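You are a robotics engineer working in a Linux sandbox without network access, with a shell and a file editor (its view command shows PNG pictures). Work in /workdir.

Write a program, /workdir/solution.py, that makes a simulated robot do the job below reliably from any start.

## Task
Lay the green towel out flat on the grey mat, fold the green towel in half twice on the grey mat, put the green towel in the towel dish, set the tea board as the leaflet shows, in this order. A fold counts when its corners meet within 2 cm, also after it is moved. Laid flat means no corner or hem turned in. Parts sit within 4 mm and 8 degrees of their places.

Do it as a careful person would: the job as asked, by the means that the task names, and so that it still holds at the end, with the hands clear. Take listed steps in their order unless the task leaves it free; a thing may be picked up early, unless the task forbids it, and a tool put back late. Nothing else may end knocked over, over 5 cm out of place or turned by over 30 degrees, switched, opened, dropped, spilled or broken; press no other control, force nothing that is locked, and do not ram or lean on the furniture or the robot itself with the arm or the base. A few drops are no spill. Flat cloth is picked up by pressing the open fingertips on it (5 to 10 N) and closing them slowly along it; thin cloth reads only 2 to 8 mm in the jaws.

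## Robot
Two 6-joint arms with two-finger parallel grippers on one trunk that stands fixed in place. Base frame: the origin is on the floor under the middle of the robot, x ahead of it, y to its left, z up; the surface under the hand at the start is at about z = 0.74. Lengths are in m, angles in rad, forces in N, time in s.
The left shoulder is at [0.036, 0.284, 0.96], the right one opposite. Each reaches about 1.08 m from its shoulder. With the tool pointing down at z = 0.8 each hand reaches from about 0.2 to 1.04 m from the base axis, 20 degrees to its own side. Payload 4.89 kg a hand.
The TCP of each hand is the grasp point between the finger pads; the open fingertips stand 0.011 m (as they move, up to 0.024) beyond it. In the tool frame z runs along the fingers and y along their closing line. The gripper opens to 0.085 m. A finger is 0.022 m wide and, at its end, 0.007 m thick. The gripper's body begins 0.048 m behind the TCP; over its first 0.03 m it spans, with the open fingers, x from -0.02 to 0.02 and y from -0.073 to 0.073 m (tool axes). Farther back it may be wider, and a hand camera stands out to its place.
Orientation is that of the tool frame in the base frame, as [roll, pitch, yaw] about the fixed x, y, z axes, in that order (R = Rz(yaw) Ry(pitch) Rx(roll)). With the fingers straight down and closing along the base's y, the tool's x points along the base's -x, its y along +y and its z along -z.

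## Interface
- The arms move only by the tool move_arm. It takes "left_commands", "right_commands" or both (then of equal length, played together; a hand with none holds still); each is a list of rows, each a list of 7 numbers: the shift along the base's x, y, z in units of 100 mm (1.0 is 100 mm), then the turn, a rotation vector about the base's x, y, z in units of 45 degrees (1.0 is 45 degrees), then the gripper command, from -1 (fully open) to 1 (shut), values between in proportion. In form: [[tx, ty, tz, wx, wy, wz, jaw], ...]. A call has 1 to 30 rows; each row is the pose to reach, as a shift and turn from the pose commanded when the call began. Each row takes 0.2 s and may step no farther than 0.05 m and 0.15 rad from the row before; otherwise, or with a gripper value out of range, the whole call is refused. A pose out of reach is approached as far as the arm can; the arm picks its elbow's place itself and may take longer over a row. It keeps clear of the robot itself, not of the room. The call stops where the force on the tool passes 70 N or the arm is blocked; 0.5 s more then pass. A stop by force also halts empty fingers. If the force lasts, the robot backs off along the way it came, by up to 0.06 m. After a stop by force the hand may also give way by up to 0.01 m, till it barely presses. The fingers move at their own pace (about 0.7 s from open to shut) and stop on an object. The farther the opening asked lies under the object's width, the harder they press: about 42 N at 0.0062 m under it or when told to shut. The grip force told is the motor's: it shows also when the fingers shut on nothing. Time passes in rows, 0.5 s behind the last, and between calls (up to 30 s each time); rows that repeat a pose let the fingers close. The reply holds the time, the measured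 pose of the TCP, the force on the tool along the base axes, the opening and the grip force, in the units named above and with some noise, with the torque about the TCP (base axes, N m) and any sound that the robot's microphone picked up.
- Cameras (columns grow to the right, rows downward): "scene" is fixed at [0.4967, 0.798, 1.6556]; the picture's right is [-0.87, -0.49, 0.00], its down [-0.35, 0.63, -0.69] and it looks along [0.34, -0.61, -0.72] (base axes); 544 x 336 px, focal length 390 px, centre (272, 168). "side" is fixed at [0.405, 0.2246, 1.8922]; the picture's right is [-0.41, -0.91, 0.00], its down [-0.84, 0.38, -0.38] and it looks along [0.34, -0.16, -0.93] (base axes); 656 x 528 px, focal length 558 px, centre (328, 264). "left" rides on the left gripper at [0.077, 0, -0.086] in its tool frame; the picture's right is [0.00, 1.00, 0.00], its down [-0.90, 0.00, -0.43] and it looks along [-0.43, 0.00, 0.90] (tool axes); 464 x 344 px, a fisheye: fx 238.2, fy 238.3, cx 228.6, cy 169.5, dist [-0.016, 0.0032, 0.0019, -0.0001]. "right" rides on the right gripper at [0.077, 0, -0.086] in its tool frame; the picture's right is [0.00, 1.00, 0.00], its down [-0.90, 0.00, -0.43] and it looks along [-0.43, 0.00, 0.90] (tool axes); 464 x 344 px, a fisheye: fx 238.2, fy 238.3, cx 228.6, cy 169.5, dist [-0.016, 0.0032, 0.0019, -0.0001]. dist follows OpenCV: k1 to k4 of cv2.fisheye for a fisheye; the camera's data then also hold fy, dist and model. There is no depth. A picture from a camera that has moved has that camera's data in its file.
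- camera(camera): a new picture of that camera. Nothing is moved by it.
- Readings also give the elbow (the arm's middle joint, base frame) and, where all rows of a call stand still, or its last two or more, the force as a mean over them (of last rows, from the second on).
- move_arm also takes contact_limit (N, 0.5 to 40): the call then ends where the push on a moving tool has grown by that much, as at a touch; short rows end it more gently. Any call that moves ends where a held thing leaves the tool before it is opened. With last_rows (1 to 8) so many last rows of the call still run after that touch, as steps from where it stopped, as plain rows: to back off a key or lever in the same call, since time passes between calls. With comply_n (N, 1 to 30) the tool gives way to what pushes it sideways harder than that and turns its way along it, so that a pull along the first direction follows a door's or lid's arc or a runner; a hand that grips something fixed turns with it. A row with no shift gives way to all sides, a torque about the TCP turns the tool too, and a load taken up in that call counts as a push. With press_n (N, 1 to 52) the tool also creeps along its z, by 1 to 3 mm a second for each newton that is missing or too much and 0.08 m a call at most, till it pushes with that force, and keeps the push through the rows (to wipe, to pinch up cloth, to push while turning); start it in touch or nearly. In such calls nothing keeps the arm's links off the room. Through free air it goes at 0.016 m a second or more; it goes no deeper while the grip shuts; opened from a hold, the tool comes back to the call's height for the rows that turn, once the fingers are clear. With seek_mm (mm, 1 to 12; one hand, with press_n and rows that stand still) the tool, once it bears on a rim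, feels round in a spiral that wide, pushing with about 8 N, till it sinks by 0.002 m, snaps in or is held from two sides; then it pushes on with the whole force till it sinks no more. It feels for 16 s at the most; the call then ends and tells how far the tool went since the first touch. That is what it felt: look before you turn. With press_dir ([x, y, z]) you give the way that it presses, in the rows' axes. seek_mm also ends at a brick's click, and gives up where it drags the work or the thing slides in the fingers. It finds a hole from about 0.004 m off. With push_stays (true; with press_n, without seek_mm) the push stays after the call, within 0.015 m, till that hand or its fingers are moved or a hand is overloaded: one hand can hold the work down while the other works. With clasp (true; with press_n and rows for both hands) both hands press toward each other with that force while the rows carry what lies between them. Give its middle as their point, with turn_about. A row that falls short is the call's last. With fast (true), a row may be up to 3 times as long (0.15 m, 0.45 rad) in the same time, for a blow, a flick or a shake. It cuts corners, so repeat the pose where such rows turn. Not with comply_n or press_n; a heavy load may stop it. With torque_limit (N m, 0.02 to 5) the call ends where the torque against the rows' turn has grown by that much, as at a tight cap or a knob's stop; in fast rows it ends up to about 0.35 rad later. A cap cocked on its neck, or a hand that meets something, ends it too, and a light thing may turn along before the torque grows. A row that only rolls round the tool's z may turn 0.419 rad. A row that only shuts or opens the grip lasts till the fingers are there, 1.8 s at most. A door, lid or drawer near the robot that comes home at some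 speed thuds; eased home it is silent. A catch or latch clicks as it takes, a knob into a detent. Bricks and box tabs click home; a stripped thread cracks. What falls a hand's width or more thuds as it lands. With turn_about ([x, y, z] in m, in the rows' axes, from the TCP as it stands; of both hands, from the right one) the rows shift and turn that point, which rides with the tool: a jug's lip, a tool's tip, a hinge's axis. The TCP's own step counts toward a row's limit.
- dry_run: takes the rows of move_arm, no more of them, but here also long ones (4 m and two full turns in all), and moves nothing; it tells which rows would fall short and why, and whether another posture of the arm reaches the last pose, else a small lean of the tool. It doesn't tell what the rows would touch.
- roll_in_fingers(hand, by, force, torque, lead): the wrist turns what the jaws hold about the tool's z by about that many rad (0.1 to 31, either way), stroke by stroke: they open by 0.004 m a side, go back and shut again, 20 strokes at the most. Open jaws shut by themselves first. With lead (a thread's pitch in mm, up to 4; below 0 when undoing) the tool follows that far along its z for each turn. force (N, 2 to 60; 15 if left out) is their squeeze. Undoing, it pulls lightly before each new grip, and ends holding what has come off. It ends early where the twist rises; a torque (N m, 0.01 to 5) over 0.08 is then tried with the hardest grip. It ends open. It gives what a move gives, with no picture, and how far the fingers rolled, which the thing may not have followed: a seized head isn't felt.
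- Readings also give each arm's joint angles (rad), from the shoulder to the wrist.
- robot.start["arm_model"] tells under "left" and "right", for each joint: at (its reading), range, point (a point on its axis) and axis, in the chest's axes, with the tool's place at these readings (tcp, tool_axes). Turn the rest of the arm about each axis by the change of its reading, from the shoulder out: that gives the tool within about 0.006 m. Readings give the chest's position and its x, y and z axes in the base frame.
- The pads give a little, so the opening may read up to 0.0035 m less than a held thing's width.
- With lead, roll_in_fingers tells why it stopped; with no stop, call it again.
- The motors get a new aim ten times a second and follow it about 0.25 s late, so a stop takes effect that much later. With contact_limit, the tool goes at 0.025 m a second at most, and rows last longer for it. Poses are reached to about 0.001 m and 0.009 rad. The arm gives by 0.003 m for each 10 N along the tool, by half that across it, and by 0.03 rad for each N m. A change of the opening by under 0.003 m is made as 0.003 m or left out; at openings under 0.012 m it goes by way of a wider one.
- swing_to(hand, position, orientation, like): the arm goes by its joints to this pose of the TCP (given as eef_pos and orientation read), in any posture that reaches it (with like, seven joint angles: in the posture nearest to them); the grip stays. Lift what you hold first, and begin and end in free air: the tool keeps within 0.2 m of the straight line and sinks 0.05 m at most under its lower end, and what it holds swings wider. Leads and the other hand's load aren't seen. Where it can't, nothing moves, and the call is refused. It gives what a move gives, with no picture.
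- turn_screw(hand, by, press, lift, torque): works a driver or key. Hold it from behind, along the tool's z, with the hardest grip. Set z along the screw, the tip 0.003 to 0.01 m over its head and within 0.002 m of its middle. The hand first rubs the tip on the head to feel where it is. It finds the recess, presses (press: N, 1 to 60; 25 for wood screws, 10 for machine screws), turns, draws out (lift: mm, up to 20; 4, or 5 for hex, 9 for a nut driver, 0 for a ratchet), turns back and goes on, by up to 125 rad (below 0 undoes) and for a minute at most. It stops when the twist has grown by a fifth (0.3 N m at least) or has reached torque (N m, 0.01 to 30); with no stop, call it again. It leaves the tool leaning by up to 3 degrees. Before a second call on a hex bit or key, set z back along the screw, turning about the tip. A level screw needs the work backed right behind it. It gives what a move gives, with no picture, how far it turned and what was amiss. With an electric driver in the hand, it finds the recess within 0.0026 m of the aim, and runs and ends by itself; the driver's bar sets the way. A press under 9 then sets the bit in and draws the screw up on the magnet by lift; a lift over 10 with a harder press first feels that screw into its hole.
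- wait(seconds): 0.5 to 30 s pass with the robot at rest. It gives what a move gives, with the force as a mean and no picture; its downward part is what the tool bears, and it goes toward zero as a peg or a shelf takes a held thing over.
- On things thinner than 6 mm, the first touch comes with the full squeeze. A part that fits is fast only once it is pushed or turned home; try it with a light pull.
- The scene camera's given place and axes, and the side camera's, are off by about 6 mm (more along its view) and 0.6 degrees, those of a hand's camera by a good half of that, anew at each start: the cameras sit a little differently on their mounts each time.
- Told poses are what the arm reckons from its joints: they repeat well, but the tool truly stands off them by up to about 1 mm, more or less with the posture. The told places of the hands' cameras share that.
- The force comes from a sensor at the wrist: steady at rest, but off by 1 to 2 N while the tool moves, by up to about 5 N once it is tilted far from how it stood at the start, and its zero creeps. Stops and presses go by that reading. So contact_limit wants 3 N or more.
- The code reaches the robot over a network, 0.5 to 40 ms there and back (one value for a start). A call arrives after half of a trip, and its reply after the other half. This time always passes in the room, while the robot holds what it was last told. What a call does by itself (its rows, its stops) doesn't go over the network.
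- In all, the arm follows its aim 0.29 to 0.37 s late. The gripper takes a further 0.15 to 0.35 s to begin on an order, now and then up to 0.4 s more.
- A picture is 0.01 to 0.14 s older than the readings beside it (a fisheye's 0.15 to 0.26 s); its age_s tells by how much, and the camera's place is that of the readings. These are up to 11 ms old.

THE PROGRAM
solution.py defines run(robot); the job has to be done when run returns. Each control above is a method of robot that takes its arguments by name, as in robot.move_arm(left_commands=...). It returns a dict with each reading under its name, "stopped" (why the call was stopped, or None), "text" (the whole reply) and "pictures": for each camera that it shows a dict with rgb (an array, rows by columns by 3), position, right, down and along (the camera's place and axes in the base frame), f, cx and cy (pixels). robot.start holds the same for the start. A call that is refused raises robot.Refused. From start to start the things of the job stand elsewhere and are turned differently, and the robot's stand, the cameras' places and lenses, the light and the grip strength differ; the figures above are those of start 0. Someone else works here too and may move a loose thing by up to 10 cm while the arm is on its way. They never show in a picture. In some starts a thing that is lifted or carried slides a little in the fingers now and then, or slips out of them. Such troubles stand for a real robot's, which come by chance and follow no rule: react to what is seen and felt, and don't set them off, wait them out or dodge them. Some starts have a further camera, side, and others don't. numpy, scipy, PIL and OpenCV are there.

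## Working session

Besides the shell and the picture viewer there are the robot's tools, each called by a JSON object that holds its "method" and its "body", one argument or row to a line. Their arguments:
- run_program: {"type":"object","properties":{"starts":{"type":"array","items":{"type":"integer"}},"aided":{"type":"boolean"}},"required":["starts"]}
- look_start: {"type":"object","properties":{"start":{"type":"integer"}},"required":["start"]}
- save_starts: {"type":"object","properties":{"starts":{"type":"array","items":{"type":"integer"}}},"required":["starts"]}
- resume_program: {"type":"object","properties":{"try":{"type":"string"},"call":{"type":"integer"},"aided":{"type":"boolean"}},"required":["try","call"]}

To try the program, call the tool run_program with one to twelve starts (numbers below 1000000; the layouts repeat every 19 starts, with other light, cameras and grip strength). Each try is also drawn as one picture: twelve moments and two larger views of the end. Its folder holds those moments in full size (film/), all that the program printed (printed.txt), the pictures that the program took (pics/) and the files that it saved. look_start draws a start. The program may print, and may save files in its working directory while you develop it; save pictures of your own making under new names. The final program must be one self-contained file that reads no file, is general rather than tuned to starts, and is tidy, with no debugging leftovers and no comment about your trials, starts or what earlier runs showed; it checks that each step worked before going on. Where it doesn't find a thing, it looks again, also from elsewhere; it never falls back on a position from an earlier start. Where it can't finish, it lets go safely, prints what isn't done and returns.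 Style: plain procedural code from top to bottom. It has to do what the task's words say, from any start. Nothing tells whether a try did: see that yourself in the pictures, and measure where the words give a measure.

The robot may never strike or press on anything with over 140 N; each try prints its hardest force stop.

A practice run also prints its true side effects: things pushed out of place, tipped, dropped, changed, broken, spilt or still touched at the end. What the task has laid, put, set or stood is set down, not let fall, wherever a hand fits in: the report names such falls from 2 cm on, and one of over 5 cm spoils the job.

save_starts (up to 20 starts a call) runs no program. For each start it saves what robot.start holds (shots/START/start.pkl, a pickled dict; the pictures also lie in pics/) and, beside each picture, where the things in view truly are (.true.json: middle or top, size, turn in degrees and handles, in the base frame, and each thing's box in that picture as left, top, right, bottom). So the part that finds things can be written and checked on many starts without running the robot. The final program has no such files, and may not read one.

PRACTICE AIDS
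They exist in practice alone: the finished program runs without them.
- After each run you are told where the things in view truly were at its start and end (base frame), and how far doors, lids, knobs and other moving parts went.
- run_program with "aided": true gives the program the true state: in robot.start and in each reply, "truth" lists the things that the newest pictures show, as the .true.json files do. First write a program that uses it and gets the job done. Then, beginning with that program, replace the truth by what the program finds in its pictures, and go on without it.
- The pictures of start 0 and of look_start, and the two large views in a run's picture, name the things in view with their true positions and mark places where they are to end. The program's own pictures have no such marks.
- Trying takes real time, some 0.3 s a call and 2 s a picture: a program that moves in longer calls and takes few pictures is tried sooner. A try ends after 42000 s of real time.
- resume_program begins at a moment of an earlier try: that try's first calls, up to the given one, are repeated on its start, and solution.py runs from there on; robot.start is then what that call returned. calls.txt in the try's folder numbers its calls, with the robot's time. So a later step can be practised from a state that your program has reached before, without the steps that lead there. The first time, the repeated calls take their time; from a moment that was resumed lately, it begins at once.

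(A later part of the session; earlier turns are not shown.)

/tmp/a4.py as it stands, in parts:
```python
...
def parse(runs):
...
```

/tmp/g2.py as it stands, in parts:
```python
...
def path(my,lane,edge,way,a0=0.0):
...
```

```bash
cd /workdir && cat dev/lib.py && cat dev/dbg.py dev/head.py all.sh dev/strip.py
```

```text
import contextlib
import re

import numpy as np
import cv2
from scipy import ndimage, optimize
from scipy.spatial.transform import Rotation as Rot

HANDS = ("left", "right")
DOWN = np.diag([-1.0, 1.0, -1.0])
UP = np.array([0.0, 0.0, 1.0])
TOP = 0.741
MAT = 0.42
DISH = 0.205
TOWEL = 0.317
BOARD = (0.176, 0.138)
TABLE = 0.74
BOARD_TOP = 0.756
S = {}


class Trouble(Exception):
    """A step did not go as it should."""


def V(*a):
    return np.array(a, float)


def flat(a):
    return V(np.cos(a), np.sin(a), 0)


def lifted(p, z=0.0):
    return V(p[0], p[1], z)


def angle(v):
    return np.arctan2(v[1], v[0])


def wrap(a):
    return (a + np.pi) % (2 * np.pi) - np.pi


def unit(v):
    v = np.asarray(v, float)
    return v / (np.linalg.norm(v) + 1e-12)


def turn(axis, angle):
    return Rot.from_rotvec(unit(axis) * angle).as_matrix()


def tool(yaw=0.0, lean=0.0, toward=0.0):
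    """Fingers down, turned by yaw, then leaned so that they point toward that heading."""
    return turn([np.sin(toward), -np.cos(toward), 0], lean) @ turn([0, 0, 1], yaw) @ DOWN


def begin(robot):
    S.update(robot=robot, now=robot.start, laden=False, handled=False, jaw={}, fix={h: np.zeros(6) for h in HANDS})
    for h in HANDS:
        w = robot.start[h + "_gripper_width"]
        S["jaw"][h] = 0.0 if w < 0.015 else w


def pose(h):
    r = S["now"]
    return np.array(r[h + "_eef_pos"]), Rot.from_euler("xyz", r[h + "_orientation"]).as_matrix()


def note(r):
    S["now"] = r
    return r


def rows_for(h, path):
    p0, R0 = pose(h)
    return [[*((p - p0) / 0.1), *(Rot.from_matrix(R @ R0.T).as_rotvec() / (np.pi / 4)),
             float(np.clip(1 - 2 * w / 0.085, -1, 1))] for p, R, w in path]


def between(h, a, b, t, twist=0.0):
    rv = Rot.from_matrix(b[1] @ a[1].T).as_rotvec()
    return (a[0] + (b[0] - a[0]) * t, Rot.from_rotvec(rv * t).as_matrix() @ a[1] @ turn([0, 0, 1], twist * t),
            a[2] + (b[2] - a[2]) * t)


def unwinding(h, a, b):
    """The whole turn about the tool's z, if any, that keeps the last joint off its stop between two poses."""
    rolls = [links(h, *between(h, a, b, t)[:2])["roll"] for t in np.linspace(0, 1, 9)]
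    return np.unwrap(rolls)[-1] - rolls[-1]


def move(left=None, right=None, step=0.045, spin=0.14, hold=0, **opts):
    """Each hand gets a list of waypoints (p, R, opening); None entries keep the last."""
    goals = {h: g for h, g in (("left", left), ("right", right)) if g is not None}
    goals = {h: (g if isinstance(g, list) else [g]) for h, g in goals.items()}
    last = {h: (*pose(h), S["jaw"][h]) for h in goals}
    paths = {h: [] for h in goals}
    for k in range(max(map(len, goals.values()))):
        nxt, twist, n = {}, {}, 1
        for h, g in goals.items():
            w = tuple(g[min(k, len(g) - 1)]) + (None,) * 3
            nxt[h] = tuple(last[h][i] if w[i] is None else w[i] for i in range(3))
            twist[h] = unwinding(h, last[h], nxt[h])
            turned = between(h, last[h], nxt[h], 0.01, twist[h])[1] @ last[h][1].T
            n = max(n, np.linalg.norm(nxt[h][0] - last[h][0]) / step, 100 * Rot.from_matrix(turned).magnitude() / spin)
        n = int(np.ceil(n))
        for h in goals:
            paths[h] += [between(h, last[h], nxt[h], t, twist[h]) for t in np.arange(1, n + 1) / n]
        last = nxt
    for h in goals:
        paths[h] += [paths[h][-1]] * hold
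    for h in goals:
        for p, R, _ in paths[h]:
            if not feasible(h, p, R, -0.003):
                log("INFEASIBLE", h, p.round(3), {k: np.round(v, 3).tolist() for k, v in links(h, p, R).items() if k not in ("elbow", "across")})
                raise Trouble("a place is out of the " + h + " arm's reach")
    for first in range(0, len(paths[h]), 30):
        rows = {h: paths[h][first:first + 30] for h in goals}
        try:
            r = note(S["robot"].move_arm(**{h + "_commands": rows_for(h, rows[h]) for h in goals}, **opts))
        except S["robot"].Refused as refusal:
            raise Trouble(str(refusal))
        why = r["stopped"] or ""
        row = re.search(r"row (\d+)", why)
        last = (int(row[1]) if row else len(rows[h])) - 1
        S["jaw"].update({h: rows[h][last][2] for h in goals})
        if S["laden"] and not squeezes("right"):
            say("LOST")
            raise Trouble("a thing slipped out of the fingers")
        if "left the tool" in why:
            say("flicker")
            return move(**{h: paths[h][first + last:] for h in goals}, step=step, spin=spin, **opts)
        if why and "contact_limit" in opts:
            break
        if why or "out of reach" in r["text"]:
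            say("STOPPED")
            raise Trouble(why or "an arm fell short")
    return r


def go(h, *way, **opts):
    return move(**{h: list(way)}, **opts)


def shot(h, name=""):
    return corrected(S["robot"].camera(camera=h)["pictures"][h], S["fix"][h])


def axes(pic):
    return np.array([pic["right"], pic["down"], pic["along"]], float)


def project(pic, P):
    q = (np.asarray(P, float) - pic["position"]) @ axes(pic).T
    if "dist" not in pic:
        return q[..., :2] / np.maximum(q[..., 2:], 1e-6) * pic["f"] + [pic["cx"], pic["cy"]]
    r = np.hypot(q[..., 0], q[..., 1]) + 1e-12
    t = np.arctan2(r, q[..., 2])
    d = t * (1 + sum(k * t ** (2 * i + 2) for i, k in enumerate(pic["dist"]))) / r
    return q[..., :2] * d[..., None] * [pic["f"], pic["fy"]] + [pic["cx"], pic["cy"]]


def rays(pic, uv):
    m = (np.asarray(uv, float) - [pic["cx"], pic["cy"]]) / [pic["f"], pic.get("fy", pic["f"])]
    if "dist" not in pic:
        q = np.concatenate([m, np.ones_like(m[..., :1])], -1)
    else:
        d = np.linalg.norm(m, axis=-1, keepdims=True) + 1e-12
        t = d
        for _ in range(5):
            t = d / (1 + sum(k * t ** (2 * i + 2) for i, k in enumerate(pic["dist"])))
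        q = np.concatenate([m / d * np.sin(t), np.cos(t)], -1)
    q = q @ axes(pic)
    return q / np.linalg.norm(q, axis=-1, keepdims=True)


def on_plane(pic, uv, z):
    d = rays(pic, uv)
    return pic["position"] + d * ((z - pic["position"][2]) / d[..., 2:])


def links(h, p, R):
    """Elbow, forearm end and wrist centre for a tool pose, the reach to spare and the last joint's turn."""
    model = S["robot"].start["arm_model"][h]
    base = np.array(model["point"][0]) + S["robot"].start["chest position"]
    side = 1.0 if h == "right" else -1.0
    wrist = p - 0.242 * R[:, 2]
    d = wrist - base
    a = np.arctan2(d[1], d[0]) - side * np.arcsin(min(1.0, 0.134 / np.hypot(d[0], d[1])))
    out, across = np.array([np.cos(a), np.sin(a), 0]), np.array([-np.sin(a), np.cos(a), 0])
    u = unit(np.cross(R[:, 2], across))
    end = wrist - 0.1 * u - side * 0.134 * across
    r, z = (end - base) @ out, (end - base)[2]
    far = np.hypot(r, z)
    rise = np.arctan2(z, r) + np.arccos(np.clip((far ** 2 + 0.425 ** 2 - 0.392 ** 2) / (0.85 * far), -1, 1))
    elbow = base + 0.425 * (np.cos(rise) * out + [0, 0, np.sin(rise)])
    bend = np.arctan2(u[2], u @ out) - np.arctan2((end - elbow)[2], (end - elbow) @ out)
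    return dict(elbow=elbow, end=end, wrist=wrist, across=side * across, spare=0.817 - far, bend=bend,
                roll=np.arctan2(-R[:, 1] @ u, -R[:, 0] @ u), skew=abs(R[:, 2] @ across))


def feasible(h, p, R, spare=0.015):
    k = links(h, p, R)
    clear = all(k[j][2] > 0.872 - max(0, 0.565 - k[j][0]) for j in ("end", "wrist"))
    return clear and k["spare"] > spare and k["skew"] < 0.93 and abs(k["roll"]) < 3.03 and k["bend"] < 3.12 - 3 * spare


def width(h):
    return S["now"][h + "_gripper_width"]


def squeezes(h):
    return S["now"][h + "_finger_force"] > 4


def heading(h, p):
    """The direction in which the arm stretches to reach p."""
    base = np.array(S["robot"].start["arm_model"][h]["point"][0]) + S["robot"].start["chest position"]
    d = (p - base)[:2]
    return angle(d) + (1 if h == "left" else -1) * np.arcsin(0.134 / np.linalg.norm(d))


def point(head, lean, roll=0.0):
    """Fingers leaned from straight down toward a heading, then rolled about their own line."""
    return tool(head, lean, head) @ turn(UP, roll)


def upright(h, p, yaw, level=0.62, spare=0.016, least=0.0):
    """Fingers down and turned by yaw; leaned only as far as the reach needs, up to level about their closing line."""
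    out = flat(heading(h, p))
    side = flat(yaw) * (1 if flat(yaw) @ out > 0 else -1)
    for k in np.arange(least, 1.2, 0.02):
        R = turn(np.cross(out, UP), max(0, k - level)) @ tool(yaw, min(k, level), angle(side))
        if links(h, over(p, R, 0.0), R)["spare"] > spare:
            break
    return R


def tip_length(opening):
    """How far the fingertips stand beyond the TCP."""
    return 0.024 - 0.05715 * (1 - np.sqrt(1 - ((opening / 2 - 0.0054) / 0.05715) ** 2))


def fingertips(h):
    p, R = pose(h)
    return p + R[:, 2] * tip_length(min(width(h), 0.085))


def over(p, R, opening):
    """The TCP's place at which the lowest point between the fingertips is at p."""
    return p - R[:, 2] * tip_length(opening) - R[:, 0] * 0.011 * np.clip(-R[2, 0] * 10, -1, 1)


def resting(p, R, opening=0.0):
    """The waypoint that brings the lower fingertip to p's height."""
    return over(p + UP * abs(R[2, 1]) * (opening / 2 + 0.007), R, opening), R, opening


def tips(h, p, yaw, opening=0.0, **leaning):
    """The waypoint that brings the fingertips to p, as upright as the reach allows."""
    return resting(p, upright(h, p, yaw, **leaning), opening)


def drawn_in(h, p, spare=0.005):
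    """The waypoint at p with the tool's present axes, drawn in as far as the reach needs."""
    while links(h, p, pose(h)[1])["spare"] < spare:
        p = p - 0.004 * flat(heading(h, p))
    return (p,)


def at_height(h, z, spare=0.005):
    return drawn_in(h, lifted(pose(h)[0], z), spare)


def aside(h):
    """The waypoint that takes a hand outward, away from the other one."""
    p, R = pose(h)
    ways = [drawn_in(h, p + [0, shift if h == "left" else -shift, 0.02]) for shift in (0.1, 0.06, 0.03)]
    return next((way for way in ways if feasible(h, way[0], R, 0)), (p,))


def above(h, z):
    return at_height(h, max(pose(h)[0][2], z))


def wrench(h):
    """The force on the tool, and the torque about the middle between the fingertips."""
    force, torque = (V(*S["now"][h + key]) for key in ("_wrist_force", "_torque"))
    return force, torque - np.cross(fingertips(h) - pose(h)[0], force)

import pickle as _pk, time as _time
_N = [0]
_T0 = _time.time()
def log(*a):
    with open("log.txt", "a") as f: print(*a, file=f)

def truth(name, r=None):
    r = r or S["now"]
    return [x for x in (r.get("truth") or []) if x["name"] == name]

def shot(cam, name=""):
    r = S["robot"].camera(camera=cam)
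    if cam not in r["pictures"]: return
    raw = r["pictures"][cam]
    p = corrected(raw, S["fix"].get(cam, np.zeros(6))); p["truth"] = r.get("truth"); p["tcp"] = {h: pose(h) for h in HANDS}; p["fix"] = S["fix"].get(cam); p["mat"] = S.get("mat")
    _N[0] += 1
    _pk.dump(p, open(f"k{_N[0]:03d}_{cam}_{name}.pkl", "wb"))
    t = truth("green towel", r)
    if t:
        o = S["own"] = np.array(t[0]["own_corners"])
        log("   towel", name, "open", t[0].get("lies_open"), "own", t[0].get("own_corners"), "top", t[0].get("top_z"), "spread %.3f" % np.linalg.norm(o[:, None] - o, axis=-1).max(), "k%d" % _N[0])
    return p
snap = shot

def say(tag, r=None):
    r = r or S["now"]
    extra = [l for l in r["text"].split("\n") if not l.startswith(("left_", "right_", "time_s", "chest", "stopped")) and "joints allow" not in l]
    log(tag, "t=%.1f" % r["time_s"], "wall=%.0f" % (_time.time() - _T0), (r["stopped"] or "")[:60], *[f"| {h[0]} {r[h+'_eef_pos']} F{r[h+'_wrist_force']} w={r[h+'_gripper_width']}" for h in HANDS], *extra)

def which():
    sig = {0:0.5228,1:0.5703,2:0.6114,3:0.6881,4:0.6177,5:0.5573,6:0.5538,7:0.6676,8:0.5516,9:0.6831,10:0.5944,11:0.6646,12:0.6473,13:0.6341,14:0.5341,15:0.5735,16:0.5489,17:0.6543,18:0.5749}
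    return min(sig, key=lambda k: abs(sig[k] - S["robot"].start["left_eef_pos"][0]))

def compare(pic, kind, place, spout=None):
    name = {'teapot': 'clay teapot', 'strainer': 'tea strainer', 'lid': 'teapot lid', 'cup': 'tasting cup'}.get(kind, 'tea board')
    ts = [t for t in (pic.get("truth") or []) if t["name"] == name]
    if place is None or not ts: return log("   true", kind, place, "-")
    if name == 'tea board':
        t = ts[0]; a = np.radians(t["yaw"])
        ts = [dict(t, centre=V(*t["centre"]) + u * flat(a) + v * flat(a + np.pi / 2)) for u, v in ((0, .0355), (-.061, -.041), (0, -.041), (.061, -.041))]
    t = min(ts, key=lambda t: np.linalg.norm((V(*t["centre"]) - place)[:2]))
    log("   true", kind, "error", ((place - t["centre"])[:2] * 1000).round(1), "foot", t["foot_top_z"][0], "tilt", t["tilt"], "yaw", t["yaw"],
        "spout error %.1f" % np.degrees(wrap(spout - np.radians(t["yaw"] + 180))) if kind == "teapot" and spout is not None else "")
"""Lays out the green towel, folds it twice, puts it in its dish, and sets the tea board.

All things are found in the pictures of the two hand cameras. Each step checks its own result and
raises Trouble if it fell short; the hands are then made free and that part of the job is done over.
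"""
#!/bin/bash
cd /workdir; ./mk.sh dev/tsee.py dev/fl.py dev/f5.py dev/tea.py dev/main.py "$@"
"""Builds the tidy solution.py from the dev files."""
import ast, re
parts=[("head",None),("lib",None),("see","Seeing the mat, the dish and the towel"),("tsee","Seeing the tea things"),("fl","Laying the towel out"),("f5","Folding the towel and putting it away"),("tea","Setting the tea board"),("main","The whole job")]
src="".join((f"\n\n# ---- {t} ----\n" if t else "")+open(f"/workdir/dev/{n}.py").read() for n,t in parts)
lines=src.split("\n")
dbg=[n for n in ast.walk(ast.parse(src)) if isinstance(n,ast.Expr) and isinstance(n.value,ast.Call) and getattr(n.value.func,"id","") in("log","snap","say","compare")]
for n in sorted(dbg,key=lambda n:(n.lineno,n.col_offset),reverse=True):
    head=lines[n.lineno-1][:n.col_offset].rstrip().rstrip(";"); assert not lines[n.end_lineno-1][n.end_col_offset:].strip()
    lines[n.lineno-1:n.end_lineno]=[head] if head else []
s="\n".join(lines)
s=re.sub(r'shot\((h|"left"|"right"), (?:name(?:="")?|"\w+"(?: \+ kind(?:\.replace\(" ", "_"\))?)?)\)',r"shot(\1)",s)
s=re.sub(r'survey\((?:name=""|"\w+")\)',"survey()",s)
s=re.sub(r'(check_corners\([^,]+, [^,]+), (?:name|"\w+")\)',r"\1)",s)
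s=re.sub(r"(# ---- .* ----)\n+",r"\1\n\n",s); s=re.sub(r"\n{4,}","\n\n\n",s).rstrip()+"\n"
t=ast.parse(s)
names=[n.id for n in ast.walk(t) if isinstance(n,ast.Name) and isinstance(n.ctx,ast.Load)]
print("unused:",[n.name for n in t.body if isinstance(n,ast.FunctionDef) and n.name not in names and n.name!="run"],"leftover:",re.findall(r"\b(?:snap|say|compare|which|truth|open)\(|(?<!np\.)\blog\(|\"own\"",s),len(s.split("\n")),"lines")
open("/workdir/solution.py","w").write(s)
```

```bash
cd /workdir && cat dev/see.py
```

```text
def plan_view(pic, centre, half, z, res=0.001):
    """The picture laid onto the plane z: columns run along x and rows along y, from centre - half."""
    ticks = np.arange(-half, half, res)
    X, Y = np.meshgrid(centre[0] + ticks, centre[1] + ticks)
    uv = project(pic, np.stack([X, Y, np.full_like(X, z)], -1)).astype(np.float32)
    return cv2.remap(pic["rgb"].astype(np.float32), uv[..., 0], uv[..., 1], cv2.INTER_LINEAR)


def sample(image, uv):
    """The image's values at these pixel places; zero outside it."""
    at = [uv[..., 1], uv[..., 0]]
    if image.ndim == 2:
        return ndimage.map_coordinates(image.astype(np.float32), at, order=1)
    return np.stack([sample(image[..., k], uv) for k in range(3)], -1)


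def balanced(view):
    """Colours relative to the pale table top, which makes up the brightest part of a plan view. Burnt-out colours are filled up."""
    light, burnt = view.sum(-1), view > 247

    def brightest(where):
        low, high = np.percentile(light[where], [85, 97])
        return np.median(view[where & (light >= low) & (light <= high)], 0)

    tint = brightest((light > 30) & ~burnt.any(-1))
    view = view / (tint * (brightest(light > 30) / tint).max())
    return np.where(burnt, view.max(-1, keepdims=True), view)


def find_rectangle(mask, centre, half, res, size, yaws):
    """Middle, yaw and fit (up to 1) of the rectangle of that size that the mask fills best while it leaves its rim free."""
    reach = int((np.hypot(*size) / 2 + 0.02) / res)
    X, Y = np.meshgrid(*[np.arange(-reach, reach + 1) * res] * 2)
    best = (None, 0.0, -1.0)
    for yaw in yaws:
        out = np.maximum(abs(X * np.cos(yaw) + Y * np.sin(yaw)) - size[0] / 2, abs(Y * np.cos(yaw) - X * np.sin(yaw)) - size[1] / 2)
        parts = ((out < 0, 0.5), ((out < 0) & (out > -0.014), 0.5), ((out >= 0) & (out < 0.014), -0.7))
        kernel = sum(part * weight / part.sum() for part, weight in parts)
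        _, fit, _, at = cv2.minMaxLoc(cv2.filter2D(mask.astype(np.float32), -1, kernel, borderType=cv2.BORDER_CONSTANT))
        if fit > best[2]:
            best = (V(*(np.array(at) * res + centre[:2] - half), 0), yaw, fit)
    return best


def find_mat(pic, centre):
    r, g, b = np.moveaxis(balanced(plan_view(pic, centre, 0.55, TOP, 0.004)), -1, 0)
    greys = [(g > 0.3) & (g < 0.88) & (b > cool * r) & (b < 1.4 * r) & (abs(g - r) < 0.12 * g) for cool in (0.95, 1.0, 1.04, 1.08)]
    middle, yaw, fit = max((find_rectangle(grey, centre, 0.55, 0.004, (MAT, MAT), np.arange(-0.2, 0.21, 0.04)) for grey in greys), key=lambda found: found[2])
    log("mat", middle, yaw, fit)
    return (middle, yaw) if fit > 0.6 else None


def find_dish(pic, centre):
    r, g, b = np.moveaxis(balanced(plan_view(pic, centre, 0.3, TOP + 0.017, 0.002)), -1, 0)
    wood = (r > 1.1 * g) & ((g < 0.35) | (r * b > 1.05 * g * g))
    middle, yaw, fit = find_rectangle(wood, centre, 0.3, 0.002, (DISH, DISH), np.arange(-0.78, 0.78, 0.03))
    log("dish", middle, yaw, fit)
    return (middle, yaw) if fit > 0.45 else None


def find_board(pic, centre):
    r, g, b = np.moveaxis(balanced(plan_view(pic, centre, 0.3, TOP + 0.017, 0.002)), -1, 0)
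    wood = (r > 1.1 * g) & (b < 0.78 * g) & (g > 0.35)
    middle, yaw, fit = find_rectangle(wood, centre, 0.3, 0.002, BOARD, np.arange(0, np.pi, 0.04))
    log("board", middle, yaw, fit)
    return (middle, yaw) if fit > 0.4 else None


def mat_edges(pic, middle, yaw, search):
    """Pixels on the mat's four edges, with the number of the edge that each lies on."""
    found = []
    across = np.arange(-search, search, 0.0005)
    for k in range(4):
        out = flat(yaw + k * np.pi / 2)
        points = (lifted(middle, TOP) + np.linspace(-0.19, 0.19, 40)[:, None, None] * np.cross(UP, out)
                  + (MAT / 2 + across)[:, None] * out)
        pixels = project(pic, points)
        for uv, rgb in zip(pixels, sample(pic["rgb"], pixels)):
            light = rgb.mean(1)
            dark, pale = rgb[:8].mean(0) + 1, rgb[-8:].mean(0) + 1
            ratio = dark / pale
            if 0.45 < ratio.mean() < 0.8 and np.ptp(ratio) < 0.12 and light.min() > 0.85 * dark.mean() > 30:
                i = np.argmax(ndimage.gaussian_filter1d(light, 3, order=1))
                if 8 < i < len(across) - 9:
                    found.append((*uv[i], k))
    return np.array(found).reshape(-1, 3)


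def corrected(pic, fix):
    """The picture with its camera shifted and turned on its mount."""
    right, down, along = Rot.from_rotvec(fix[3:6]).as_matrix() @ axes(pic)
    return dict(pic, position=pic["position"] + fix[:3] @ axes(pic), right=right, down=down, along=along)


def calibrate(pics, middle, yaw, doubt):
    """How a hand's camera sits on its mount and where the mat lies, from views of the mat's edges and a guess with that doubt."""
    x = guess = np.r_[np.zeros(6), middle[:2], yaw, MAT / 2]
    leeway = np.r_[[0.003] * 3, [0.006] * 3, doubt, doubt, 2 * doubt, 0.001]
    for search in (0.022, 0.012):
        edges = [mat_edges(corrected(pic, x), x[6:8], x[8], search) for pic in pics]
        if sum(map(len, edges)) < 100:
            raise Trouble("too little of the mat's edge was seen")

        def errors(x):
            out = [(x - guess) / leeway]
            for pic, e in zip(pics, edges):
                points = on_plane(corrected(pic, x), e[:, :2], TOP)
                normal = np.stack([np.cos(x[8] + e[:, 2] * np.pi / 2), np.sin(x[8] + e[:, 2] * np.pi / 2)], 1)
                far = np.linalg.norm(points - pic["position"], axis=1)
                out.append(np.arcsinh((((points[:, :2] - x[6:8]) * normal).sum(1) - x[9]) / (0.001 * far)) / 6)
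            return np.concatenate(out)

        x = optimize.least_squares(errors, x, x_scale=0.003).x
    log("calibrated", (x[:6] * 1000).round(1), x[6:].round(4), [len(e) for e in edges], np.median(abs(errors(x))).round(2))
    return x[:6], V(x[6], x[7], 0), x[8]


def greenness(rgb):
    r, g, b = np.moveaxis(np.asarray(rgb, np.float32), -1, 0)
    return np.minimum(g - r, g - b) / (g + r + 8)


def towel_mask(pic, centre, half, z):
    """The largest green patch of a plan view."""
    mask = greenness(cv2.GaussianBlur(plan_view(pic, centre, half, z), (0, 0), 1.2)) > 0.015
    labels, count = ndimage.label(ndimage.binary_opening(mask, np.ones((3, 3))))
    sizes = np.bincount(labels.ravel())[1:]
    return ndimage.binary_fill_holes(labels == 1 + np.argmax(sizes)) if count and sizes.max() > 4000 else None


def outline(pic, centre, z=TOP + 0.002, half=0.36):
    """The towel's outline on the table as points 1 mm apart, anticlockwise."""
    mask = towel_mask(pic, centre, half, z)
    if mask is None:
        return None
    c = cv2.findContours(mask.astype(np.uint8), cv2.RETR_EXTERNAL, cv2.CHAIN_APPROX_NONE)[0][0][:, 0].astype(float)
    if cv2.contourArea(c.astype(np.float32), True) < 0:
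        c = c[::-1]
    c = np.mean([np.roll(c, k, 0) for k in range(-2, 3)], 0)
    s = np.r_[0, np.cumsum(np.linalg.norm(np.roll(c, -1, 0) - c, axis=1))]
    c = np.stack([np.interp(np.arange(0, s[-1]), s[:-1], c[:, k], period=s[-1]) for k in (0, 1)], 1)
    return c * 0.001 + np.asarray(centre)[:2] - half


def line(points):
    """Middle and direction (from the first to the last point) of a straight line through the points."""
    m = points.mean(0)
    d = np.linalg.svd(points - m, full_matrices=False)[2][0]
    return m, d * np.sign(d @ (points[-1] - points[0]))


def meet(a, b):
    t = np.linalg.solve(np.c_[a[1], -b[1]], b[0] - a[0])
    return a[0] + a[1] * t[0]


def vertices(rim, arm=45):
    """Outward corners of an outline: place, the directions of both sides away from it, and their angle."""
    a, b = rim - np.roll(rim, 14, 0), np.roll(rim, -14, 0) - rim
    bend = np.arctan2(a[:, 0] * b[:, 1] - a[:, 1] * b[:, 0], (a * b).sum(1))
    peak = np.max([np.roll(bend, k) for k in range(-14, 15)], 0)
    out = []
    for i in np.flatnonzero((bend == peak) & (bend > 0.5)):
        before, after = (line(rim[(i + k * np.arange(8, arm)) % len(rim)]) for k in (-1, 1))
        opening = np.arccos(np.clip(before[1] @ after[1], -1, 1))
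        p = meet(before, after) if 0.3 < opening < 2.6 else rim[i]
        out.append(dict(p=lifted(p), before=lifted(before[1]), after=lifted(after[1]), angle=opening))
    return out


def box(rim):
    """Corners of the rectangle that fits an outline: near right, far right, far left, near left."""
    yaw = np.radians((cv2.minAreaRect((rim * 1000).astype(np.float32))[2] + 45) % 90 - 45)
    sides = []
    for k in range(4):
        out = flat(yaw + (k - 1) * np.pi / 2)[:2]
        depth, along = rim @ out, rim @ [-out[1], out[0]]
        near = (depth > depth.max() - 0.03) & (along > along.min() + 0.025) & (along < along.max() - 0.025)
        sides.append((out * (np.median(depth[near]) if near.any() else depth.max()), V(-out[1], out[0])))
    return np.array([lifted(meet(sides[k - 1], sides[k])) for k in range(4)])


def extremes(rim):
    """The outline's own four corners, in the order of box."""
    corners = box(rim)
    ahead = angle(corners[1] - corners[0])
    return np.array([lifted(rim[np.argmax(rim @ flat(ahead + (k - 1.5) * np.pi / 2)[:2])]) for k in range(4)])


def lost_tips(rim):
    """For each corner, the place where the lines of its two hems meet, and how far the outline keeps from it."""
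    found = []
    for corner in box(rim):
        at = np.linalg.norm(rim - corner[:2], axis=1).argmin()
        tip = meet(*[line(rim[(at + k * np.arange(22, 60)) % len(rim)]) for k in (-1, 1)])
        tip = tip if np.linalg.norm(tip - corner[:2]) < 0.03 else corner[:2]
        found.append((lifted(tip), np.linalg.norm(rim - tip, axis=1).min()))
    return found


def shortfalls(rim):
    """Places round an outline, every fourth a corner, each with the way from it to the rim of the square that a flat towel would fill."""
    corners = box(rim)
    yaw = angle(corners[1] - corners[0])

    def beyond(x):
        out = abs((rim - x[:2]) @ turn(UP, x[2])[:2, :2]).max(1) - TOWEL / 2 + 0.002
        return np.where(out > 0, 3 * out, out)

    x = optimize.least_squares(beyond, [*corners.mean(0)[:2], yaw], loss="soft_l1", f_scale=0.003, x_scale=[1, 1, 5]).x
    found = []
    for k in range(16):
        out = flat(x[2] + (k // 4 - 1) * np.pi / 2)[:2]
        along = V(-out[1], out[0])
        goal = x[:2] + (TOWEL / 2 - 0.002) * (out + (k % 4 / 2 - 1) * along)
        place = rim[np.linalg.norm(rim - goal, axis=1).argmin()]
        found.append((lifted(place), lifted(goal - place) * ((goal - place) @ (out - along * (k % 4 == 0)) > 0)))
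    return found


def hanging_tip(pics, top):
    """The lowest tip of the towel that hangs from top: the lowest part of the space that is green in all views."""
    ticks = np.arange(-0.15, 0.15, 0.004)
    grid = top + np.stack(np.meshgrid(ticks, ticks, -np.arange(0.04, 0.5, 0.004), indexing="ij"), -1)
    solid = np.ones(grid.shape[:3], bool)
    core = solid.copy()
    for pic in pics:
        rgb = cv2.GaussianBlur(pic["rgb"].astype(np.float32), (0, 0), 0.8)
        r, g, b = np.moveaxis(rgb / np.median((rgb + 1) / (rgb[..., 1:2] + 1), (0, 1)), -1, 0)
        faint = np.minimum(2 * g - r - b, 2 * np.minimum(g - r, g - b) + 0.05 * g) > 0.05 * g + 0.25
        sure = ndimage.binary_opening(faint & (2 * g - r - b > 0.25 * g + 1), np.ones((3, 3)))
        faint = ndimage.binary_dilation(ndimage.binary_closing(faint, np.ones((5, 5))), iterations=2)
        core[core] = sample(sure, project(pic, grid[core])) > 0.5
        solid[solid] = sample(faint, project(pic, grid[solid])) > 0.4
    labels, count = ndimage.label(core, np.ones((3, 3, 3)))
    sizes = np.bincount(labels.ravel())[1:]
    if not count or sizes.max() < 100:
        return None
    core = np.isin(labels, 1 + np.flatnonzero(sizes > 0.1 * sizes.max()))
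    points = grid[ndimage.binary_dilation(core, np.ones((3, 3, 3)), 12, solid)]
    low = points[np.argsort(points[:, 2])[:3]].mean(0)
    return lifted(points[(points[:, 2] < low[2] + 0.011) & (np.linalg.norm(points - low, axis=1) < 0.03)].mean(0), low[2])


def trace(strength):
    """The smooth path through an image, one column to each row, that gathers the most strength, and its mean strength."""
    bend = 0.6 * np.subtract.outer(*[np.arange(strength.shape[1])] * 2) ** 2
    total, back = strength[0], []
    for row in strength[1:]:
        back.append((total - bend).argmax(1))
        total = row + (total - bend).max(1)
    path = [total.argmax()]
    for came in back[::-1]:
        path.append(came[path[-1]])
    return path[::-1], total.max() / len(strength)


def hem_lines(pic, place, ahead):
    """How far ahead of that place the towel ends, and how far within that the hem of its upper layer runs."""
    along, steps = np.linspace(-0.04, 0.04, 81), np.arange(-0.03, 0.012, 0.0003)

    def strip(offset, slope):
        points = lifted(place, TOP + 0.001) + along[:, None, None] * np.cross(UP, ahead) + (offset + steps + slope * along[:, None])[..., None] * ahead
        return sample(pic["rgb"], project(pic, points)) + 1

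    end = 0.006
    for _ in range(2):
        drops = {slope: -ndimage.gaussian_filter1d(greenness(strip(end, slope)).mean(0), 3, order=1) for slope in np.arange(-0.12, 0.125, 0.01)}
        slope = max(drops, key=lambda slope: drops[slope].max())
        end += steps[drops[slope].argmax()]
    light, inner = ndimage.gaussian_filter(np.log(strip(end, slope).sum(-1)), (1.5, 2.2)), abs(steps + 0.015) < 0.011
    rise = np.roll(light, 5, 1) - light
    rise = (rise - ndimage.median_filter(rise, (1, 21)))[:, inner]
    path, contrast = trace(np.minimum(rise / (np.median(abs(rise)) + 0.001), 8))
    bare = np.percentile(-steps[inner][path], 40) - 0.0008
    log("   hem end %.4f slope %.2f bare %.4f contrast %.1f" % (end, slope, bare, contrast))
    return end, bare * (contrast > 3.5)


def layer_edges(pic, tip, side, inward):
    """How far inward of the towel's tip its outline runs along that side, and how far the hem of its top layer."""
    steps = np.arange(-0.022, 0.04, 0.0003)
    rgb = sample(pic["rgb"], project(pic, tip + np.arange(0.007, 0.075, 0.001)[:, None, None] * side + steps[:, None] * inward)) + 1
    green = ndimage.binary_opening(greenness(ndimage.gaussian_filter(rgb, (1.5, 2.2, 0))) > 0.015, np.ones((1, 7)))
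    edge = hem = ndimage.median_filter((green | (steps > 0.03)).argmax(1), 5)
    strength = np.clip(hem_strength(rgb), -2, 6) * (steps < 0.035)
    while True:
        path, contrast = trace(strength * (np.arange(len(steps)) > hem[:, None] + 7))
        if contrast < 4.1:
            return steps[edge[:16].min()], steps[hem[:6].max()]
        hem = np.array(path)


def hem_strength(rgb):
    """How clearly a strip of cloth grows lighter from column to column, as it does at the hem of a higher layer."""
    light = ndimage.gaussian_filter(np.log(rgb.sum(-1)), (1.5, 2.1))
    rise = np.roll(light, -5, 1) - light
    rise = rise - ndimage.median_filter(rise, (1, 21))
    return rise / (np.median(abs(rise[:, rise.shape[1] // 2:])) + 0.001)


def splay(pic, corners, z):
    """The top layer's loose corner, and how far it falls short of the outline along the second crease and across it.

    A lower layer that sticks out counts twice, as it hides as much.
    """
    rim = outline(pic, corners[3], z, 0.12)
    a, b = unit(corners[2] - corners[3]), unit(corners[0] - corners[3])
    tip = None if rim is None else lifted(rim[np.argmin(rim @ (a + b)[:2])], z)
    if tip is None or np.linalg.norm((tip - corners[3])[:2]) > 0.025:
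        return None
    (left, left_hem), (near, near_hem) = layer_edges(pic, tip, a, b), layer_edges(pic, tip, b, a)
    log("   splay left %.1f %.1f near %.1f %.1f" % tuple(1000 * V(left, left_hem, near, near_hem)))
    return tip + left_hem * b + near_hem * a, left_hem - left - min(0, left + 0.003), near_hem - near
```

```bash
cd /workdir && cat /tmp/a5.py && python3 /tmp/a5.py 088
```

```text
import sys; sys.path.insert(0,'/tmp'); from a4 import *
for r in parse(sys.argv[1:]):
    c=r['c']
    if 'two' not in c or sp(c['two'][0])>50: continue
    seq=[('two',c['two'][0],r['F'][1])]+[('m',a,None) for a in c.get('cornermat',[])[1:]]+[('dish',a,r['F'][2]) for a in c.get('dish',[])]+[('d',a,None) for a in c.get('cornerdish',[])[1:]]
    if max(sp(a) for _,a,_ in seq)<17.5: continue
    for i,(n,a,F) in enumerate(seq):
        print('%3s:%d %-4s'%(r['s'],r['k']+1,n),'x',f(a[:,0]-a[:,0].min()),' y',f(a[:,1].max()-a[:,1]),' z',f(a[:,2]-a[:,2].min()),'=%2.0f'%sp(a),F or '',r['sp'][i] if i<len(r['sp']) else '')
114:2 two  x   5   0   3   0  y   7   0   2  16  z   0   2   3   5 =16 [162, 161, 12] [-1, 16, -2, -1]
114:2 m    x   5   0   6   2  y  15   7   0  13  z   0   0   2   5 =15  [-1, 12, -6, -6]
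114:2 m    x   5   0   7   4  y  18  10   0   7  z   0   1   1   3 =18  [0, 8, -8, -2]
133:3 two  x   5   0   0   1  y  10   0   1  18  z   0   1   3   8 =19 [165, 160, 9] [-1, 18, -2, 4]
133:3 m    x   5   0   4   3  y  19   7   0  16  z   0   0   0   9 =19  [0, 16, -4, -2]
133:3 m    x   5   0   4   6  y  20   7   0   6  z   0   1   1   7 =20  [-1, 6, -4, 2]
133:3 dish x   2   0   4   6  y   7   7   0   9  z   0   2   2   8 =11 [159, 154, 14] [-2, 4, -4, 2]
135:1 two  x  15   3   0   5  y   2   0   5  12  z   0   6   6  18 =23 [163, 155, 9] [-3, 14, -5, 7]
136:1 two  x   7   2   1   0  y  11   0  12  20  z   0   1   4   5 =20 [163, 163, 9] [-2, 18, -2, 3]
136:1 m    x   6   1   0   3  y  11   0   9   7  z   0   1   4   8 =12  [-1, 7, -2, 3]
136:2 two  x  13   0   0   2  y  27   0  14  13  z   1   0   7   8 =30 [157, 163, 9] [-1, 13, -2, 6]
136:2 m    x  17   0   2   5  y  30   0   5   2  z   2   0   7   8 =35  [-1, 3, -1, 5]
137:3 two  x  16   3   0   3  y   5   0   5  12  z   0   3   4   4 =16 [162, 155, 10] [-3, 0, -5, 0]
137:3 dish x  12   2   0   2  y   0   0  10  16  z   0   2   2   4 =19 [156, 154, 11] [-5, 14, -2, 0]
137:3 d    x  12   2   0   2  y   0   0   4   8  z   0   4   4   3 =13  [-6, 4, -4, 0]
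137:4 two  x   6   4   0   0  y  17   0   7  15  z   0   1   2   8 =17 [161, 158, 10] [-2, 5, -6, -1]
137:4 dish x   8  10   3   0  y   7   0   3   9  z   0  20  16  16 =21 [160, 155, 11] 
141:2 two  x   1   0   0   0  y  13   2   0  25  z   0   6   8   6 =25 [155, 165, 10] 
143:3 two  x   8   0   1   3  y   4   0  11   8  z   0   1  11  11 =15 [164, 161, 8] [0, 10, -1, 5]
143:3 dish x   6   1   0   4  y   0   1  15  12  z   0   0  12  11 =20 [158, 155, 7] [-2, 12, -2, 6]
143:3 d    x   6   1   0   5  y   0   0   7   6  z   0   1  12  11 =15  [-4, 2, -4, 6]
143:4 two  x  14   0  10   4  y   0   2  15  16  z   0   0  15  15 =24 [166, 158, 10] [-2, 19, -2, 12]
144:2 two  x  17   2   0   6  y   2   0   9  11  z   2   0   1   9 =18 [164, 156, 9] [-1, 10, -2, 6]
144:2 m    x  16   1   0   6  y   2   0   6   5  z   2   0   2   7 =16  [-2, 2, -2, 6]
150:2 two  x   9   3   0   0  y   5   1   0  18  z   0   1   2   5 =18 [163, 156, 16] [-2, 16, -3, 0]
150:2 m    x   9   4   2   0  y  17   6   0  16  z   0   1   1   5 =18  [0, 15, -5, 2]
150:2 m    x   8   3   2   0  y  20   9   0   7  z   0   1   0   3 =21  [-1, 7, -5, 0]
150:3 two  x   8   2   0   1  y   6   0  10  21  z   0   3   3   7 =21 [161, 164, 12] 
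150:4 two  x   3   0   0   0  y  16   0   1  15  z   0   5   6   5 =17 [164, 158, 8] [-1, 14, -3, 0]
150:4 m    x   3   0   0   3  y  17   0   1   6  z   0   3   4   6 =18  [-1, 5, -2, 1]
150:4 dish x   2   0   1   4  y   8   0   2   7  z   0   2   4   5 = 9 [153, 155, 7] [0, 6, -2, 3]
 92:2 two  x  17   4   0   5  y   5   0   0   6  z   0   1   2   4 =18 [163, 162, 10] [-4, 4, -1, 4]
```

```bash
cd /workdir && cat /tmp/a4.py | head -40 && python3 /tmp/a4.py 088 | cut -c1-170
```

```text
import sys,glob,re,ast,numpy as np
def parse(runs):
  rows=[]
  for run in runs:
    for d in sorted(glob.glob(f'/workdir/runs/{run}_start*')):
      cur=None; n=0
      for l in open(d+'/log.txt'):
        if cur is None: cur=dict(s=d.split('start')[1],d=d,k=n,v=0,w=[],bare=[],sp=[],F=[],strokes=0,c={},o=None,pic={}); rows.append(cur); n+=1
        if l.startswith('ATTEMPT'): cur['v']=l.split()[3]
        m=re.match(r'\s+towel (\w+) open (\S+) own (\[\[.*\]\]).* k(\d+)',l)
        if m:
            c=np.array(ast.literal_eval(m[3]))*1000
            if m[1] in('walk','smooth'): cur['o']=[int(np.argmax(c@v)) for v in ([1,-1,0],[-1,-1,0],[-1,1,0],[1,1,0])]; cur['open']=m[2]
            if cur['o']: cur['c'].setdefault(m[1],[]).append(c[cur['o']])
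            cur['pic'].setdefault(m[1],[]).append(int(m[4]))
        if 'hem end' in l: cur['bare'].append(round(float(l.split()[6])*1000) if float(l.split()[8])>3.5 else 0)
        if l.startswith('RESULT') and 'hem' in cur['c']: cur['w'].append([round(float(x)*1000,1) for x in re.findall(r'[\d.]+',l)])
        if l.startswith('FOLDED'): cur['F'].append([round(float(x)*1000) for x in re.findall(r'[\d.]+',l)[:3]])
        if 'splay left' in l: cur['sp'].append([round(float(x)) for x in re.findall(r'-?[\d.]+',l)])
        if '   stroke' in l: cur['strokes']+=1
        if l.startswith('TROUBLE'): cur['t']=l[8:60].strip().replace('the ','').replace('of folded towel ',''); cur=None
  return [r for r in rows if r['pic']]
sp=lambda c:np.linalg.norm(c[:,None]-c,axis=-1).max()
f=lambda v:' '.join('%3.0f'%x for x in v)
if __name__=='__main__':
  rows=parse(sys.argv[1:])
  for r in sorted(rows,key=lambda r:('staggered' not in r['c'],r['v'])):
    c=r['c']; o='%3s:%d v%s s%d %s'%(r['s'],r['k'],r['v'],r['strokes'],r.get('open','')[:4])
    for n in('one','staggered'):
        if n in c: a=c[n][0]; o+=' |'+f([a[0,0]-a[1,0],a[0,1]-a[1,1],a[3,0]-a[2,0],a[2,1]-a[3,1]])
    if r['bare']: o+=' %s %s'%(str(r['bare'][1:]).replace(' ',''),str(r['w'][:1]).replace(' ',''))
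    if 'two' in c: a=c['two'][0]; o+=' x'+f(a[:,0]-a[:,0].min())+' y'+f(a[:,1].max()-a[:,1])+' ='+'/'.join('%.0f'%sp(c[n][-1]) for n in('two','cornermat','dish','cornerdish') if n in c)
    print(o,r.get('t','')[:22])
133:0 v0 s0 1.0 |  2   0   3   1 | -7   5  -3   6 [4,7,10,6] [[3.2,2.6]] x  9   0   0   7 y  5   0   3  10 =17/14 DONE
133:2 v0 s0 1.0 |  1   0   2   0 |-10   6  -2   7 [4,9,7] [[2.9,1.9]] x  5   0   0   1 y 10   0   1  18 =19/20/11/11 DONE
135:1 v0 s1 1.0 |  2   5   2  -3 | -6   9  -2   1 [5,9,5] [[4.2,2.3]] x 11   0   2   8 y  1   0   3   7 =11/11 DONE
136:0 v0 s0 1.0 | -1   4   4  -3 |-11   5  -2   2 [12,6] [[3.2,2.3]] x  7   2   1   0 y 11   0  12  20 =20/12 DONE
137:0 v0 s1 0.99 |  0   2   2  -3 | -5   7  -2   1 [9,5] [[4.1,2.7]] x 14   1   0   3 y  4   0   5   9 =15/15 DONE
137:2 v0 s1 0.98 |  1   2   1  -2 | -6   8  -7   2 [12,7] [[3.2,1.9]] x 16   3   0   3 y  5   0   5  12 =16/16/19/13 DONE
141:1 v0 s2 1.0 |  4   0   1  -1 | -9   5  -5   3 [10,6] [[2.9,6.8]] x  1   0   0   0 y 13   2   0  25 =25 corners do not meet
141:3 v0 s0 0.99 | -3   9   1  -5 |-10  12  -1  -1 [12,5] [[2.1,2.1]] x 71  63   0  54 y  0 121 160   4 =175 corners do not meet
143:0 v0 s0 1.0 |  2   3   2   0 |  0   6  -7   1 [7,9,4] [[3.2,3.2]] x 13   0   0   8 y  0   4   5   6 =14/14 DONE
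143:2 v0 s2 0.98 |  0   8  15  -3 | -6  14  11   4 [4,8,9,4] [[4.1,2.3]] x  8   0   1   3 y  4   0  11   8 =15/15/20/15 DONE
144:0 v0 s1 1.0 |  2   3   2  -5 | -1   4  -1  -1 [8,3] [[1.9,2.5]] x 77   0  13  64 y  0 176 119  10 =192 corners do not meet
150:0 v0 s0 1.0 |  1   2   2  -3 | -4   6  -4   1 [12,6] [[3.2,2.4]] x 13   3   0   3 y  5   0   2   3 =14/14 DONE
150:2 v0 s1 1.0 |  0   3   1  -3 | -6   6  -3   1 [10,4] [[2.4,2.8]] x  8   2   0   1 y  6   0  10  21 =21 corners do not meet
 83:1 v0 s1 0.99 |  2   4  -5  -2 | -6  12 -16   1 [7,10,7] [[3.1,2.5]] x 35  13  16   0 y  0   3   6  48 =62 corners do not meet
 92:0 v0 s0 1.0 |  1   3   1  -4 | -2   6  -2   0 [7,11,6] [[4.2,1.9]] x 14   1   0   4 y  0   4   5   4 =15/15 DONE
114:1 v1 s0 1.0 |  1   8   2  19 | -4  11   0   8 [11,6] [[2.4,2.4]] x  5   0   3   0 y  7   0   2  16 =16/18 DONE
114:3 v1 s4 1.0 |  1   5   1  -4 | -8   7 -10  -4 [9,5] [[3.6,2.8]] x 15   0   0   4 y  2   0   6  13 =17/15/12/13 DONE
128:0 v1 s2 1.0 |  1   1   2  -1 | -9   1  -9  -2 [9,5] [[2.9,1.9]] x 12   4   0   3 y  5   0  10  15 =17/12 DONE
133:1 v1 s0 1.0 |  4  -3  -2   0 |-10  -6  -6   2 [6,8,6] [[3.2,2.6]] x  7   1   0   2 y  4   0   1  14 =16/10 DONE
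135:0 v1 s0 0.98 | 11   6   2  -5 |  0   5  -9  -6 [9,5] [[4.2,2.7]] x 15   3   0   5 y  2   0   5  12 =23/23 loose corners do not m
135:2 v1 s2 0.99 | 10   6  -1  -3 | -4   5  -9  -3 [7,9,5] [[3.4,2.7]] x 73   6   0  69 y  0 201 184  11 =212 corners do not meet
136:1 v1 s3 1.0 | -2  10   5  -5 |-12   7  -3  -4 [9,5] [[3.6,2.9]] x 13   0   0   2 y 27   0  14  13 =30/35 DONE
136:3 v1 s0 0.97 |  0   8   1  -6 | -7  10  -7  -4 [13,6] [[2.9,2.3]] x 10   0   2   3 y  4   0   7  11 =13/11/14/14 DONE
137:1 v1 s2 0.99 |  2   3   2  -2 | -8   3  -6  -2 [10,6] [[4.3,2.4]] x  8   2   1   0 y  1   1   0   1 =11/11 DONE
137:3 v1 s0 0.99 |  2   3   3  -4 | -7   4  -6  -4 [11,7] [[3.5,2.4]] x  6   4   0   0 y 17   0   7  15 =17/17/21 towel does not lie ins
143:3 v1 s0 0.98 |  2   8  10 -12 | -8   6   6 -18 [8,3] [[3.5,2.9]] x 14   0  10   4 y  0   2  15  16 =24/24 loose corners do not m
144:1 v1 s2 0.99 |  3   3   2  -3 | -6   2  -7  -4 [9,5] [[3.7,2.5]] x 17   2   0   6 y  2   0   9  11 =18/16 DONE
144:3 v1 s5 1.0 |  1   3   2  -3 | -7   4  -5  -2 [9,4] [[3.1,2.8]] x 15   2   0   4 y  0   0   6   7 =16/16/16/15 DONE
150:1 v1 s0 0.98 |  0   4   0  -4 | -8   5  -7  -4 [9,6] [[0.0,4.0]] x  9   3   0   0 y  5   1   0  18 =18/21 DONE
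150:3 v1 s2 0.99 | -2   0   1   3 |-12   1  -7   2 [11,7] [[4.0,2.0]] x  3   0   0   0 y 16   0   1  15 =17/18/9/9 DONE
 83:0 v1 s0 0.97 |  2   0   4  -3 |-10   3  -9  -5 [6,10,8] [[3.1,3.1]] x  7   4   4   0 y 10   0   8  16 =16/10 DONE
 92:1 v1 s0 1.0 |  3   4   0  -1 | -6   3  -8  -1 [9,4] [[3.0,7.6]] x 17   4   0   5 y  5   0   0   6 =18/18 DONE
114:0 v0 s0 0.99 |  3  -5  -2   7 corners do not meet
114:2 v0 s1 0.99 |  2   6   1  -2 corners do not meet
128:1 v0 s2 0.98 towel does not lie fla
128:3 v0 s1 0.91 towel does not lie fla
135:3 v0 s0  towel did not come dow
136:2 v0 s4 0.99 towel does not lie fla
144:2 v0 s3 0.87 towel does not lie fla
 83:3 v0 s0  no corner of hanging t
 92:2 v0 s0  towel did not come dow
128:2 v1 s4 0.98 towel does not lie fla
133:3 v1 s0  towel's free corner co
141:0 v1 s0  towel did not come dow
141:2 v1 s0  towel slipped out of f
143:1 v1 s0  towel did not come dow
 83:2 v1 s0  towel fell
 92:3 v1 s11 0.93 |  2   0  28  -5 corners do not meet
```

```bash
cd /workdir && ls runs | cut -c1-3 | uniq -c | tail -22 | tr '\n' ' '; cat > /tmp/a6.py <<'E'
import sys; sys.path.insert(0,'/tmp'); from a4 import *
rows=[]
for run in sys.argv[1:]:
  for r in parse([run]):
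    c=r['c']
    if 'two' not in c or sp(c['two'][0])>45 or len(r['F'])<2: continue
    a=c['two'][0]; F=r['F'][1]
    rows.append((F[1]-F[0],F,round(sp(a)),run+':'+r['s'],f(a[:,0]-a[:,0].min()),f(a[:,1].max()-a[:,1]),r['sp'][:1]))
rows.sort()
print(len(rows))
for x in rows:
    if x[0]>0 or x[2]>19: print(*x)
E
python3 /tmp/a6.py 075 076 077 078 079 081 082 083 084 085 086 087 088
```

```text
      6 066      12 067      12 068       1 070       1 071       1 072       1 073       1 074      12 075       1 076       1 077      12 078      12 079      12 080       1 081       1 082       1 083       1 084      12 085      10 086      12 087      12 088 76
-15 [168, 153, 13] 21 087:135  17   0   0  13   0  12  11   7 [[-12, -5, -2, 13]]
-12 [170, 158, 17] 27 085:135  26   5   0  15   0   1   7  14 [[-1, 10, -7, 11]]
-10 [168, 158, 12] 20 087:128  20   0   1  11   3   3  10   0 [[-4, -2, -1, 12]]
-9 [170, 161, 11] 23 079:118  20   0   0  12   0   8  11   1 [[-9, -2, -2, 13]]
-8 [163, 155, 9] 23 088:135  15   3   0   5   2   0   5  12 [[-3, 14, -5, 7]]
-8 [166, 158, 10] 24 088:143  14   0  10   4   0   2  15  16 [[-2, 19, -2, 12]]
-7 [164, 157, 14] 24 087:145  18   2   0  16   0   5  15  12 [[-7, 6, -3, 13]]
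-6 [165, 159, 11] 23 079:114  14   0   0   0   1   0   1  18 [[-2, 18, -2, 4]]
-6 [167, 161, 9] 32 087:148  28   3   0   4   0   7  15  12 [[-7, 6, -6, 3]]
-6 [169, 163, 13] 21 085:136  17   0   0  13   0   1   6   4 [[-2, 4, -3, 14]]
-3 [165, 162, 10] 22 075:86  14   3   0   3   0   0   1  18 []
-3 [167, 164, 11] 21 078:106  16   1   0   6   0   6  12   4 []
-2 [158, 156, 7] 21 087:138  20   0   1   2   0   1   1  10 [[-1, 8, -2, 4]]
-2 [162, 160, 9] 21 078:113  14   0   0   1  15   0   1  12 []
0 [163, 163, 9] 20 088:136   7   2   1   0  11   0  12  20 [[-2, 18, -2, 3]]
1 [160, 161, 13] 17 078:104  14   1   0   8   0   4   9   7 []
1 [162, 163, 12] 15 078:102   9   0   0   0   8  10   0   9 []
2 [160, 162, 11] 22 079:128  10   2   1   0  20   0  16  20 [[-2, 19, -3, 4]]
3 [156, 159, 7] 22 079:128  11   3   3   0  20   0  12  14 [[-1, 13, -4, 4]]
3 [161, 164, 12] 21 088:150   8   2   0   1   6   0  10  21 []
5 [160, 165, 11] 36 079:117   4   3   4   0  35   2   0   9 [[-4, 4, -5, -1]]
6 [157, 163, 9] 30 088:136  13   0   0   2  27   0  14  13 [[-1, 13, -2, 6]]
7 [162, 169, 11] 28 078:107  11   0   1  10  14  11   0   9 []
10 [155, 165, 10] 25 088:141   1   0   0   0  13   2   0  25 []
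10 [157, 167, 12] 35 075:81   1   8   5   0  34   0  14  27 []
```

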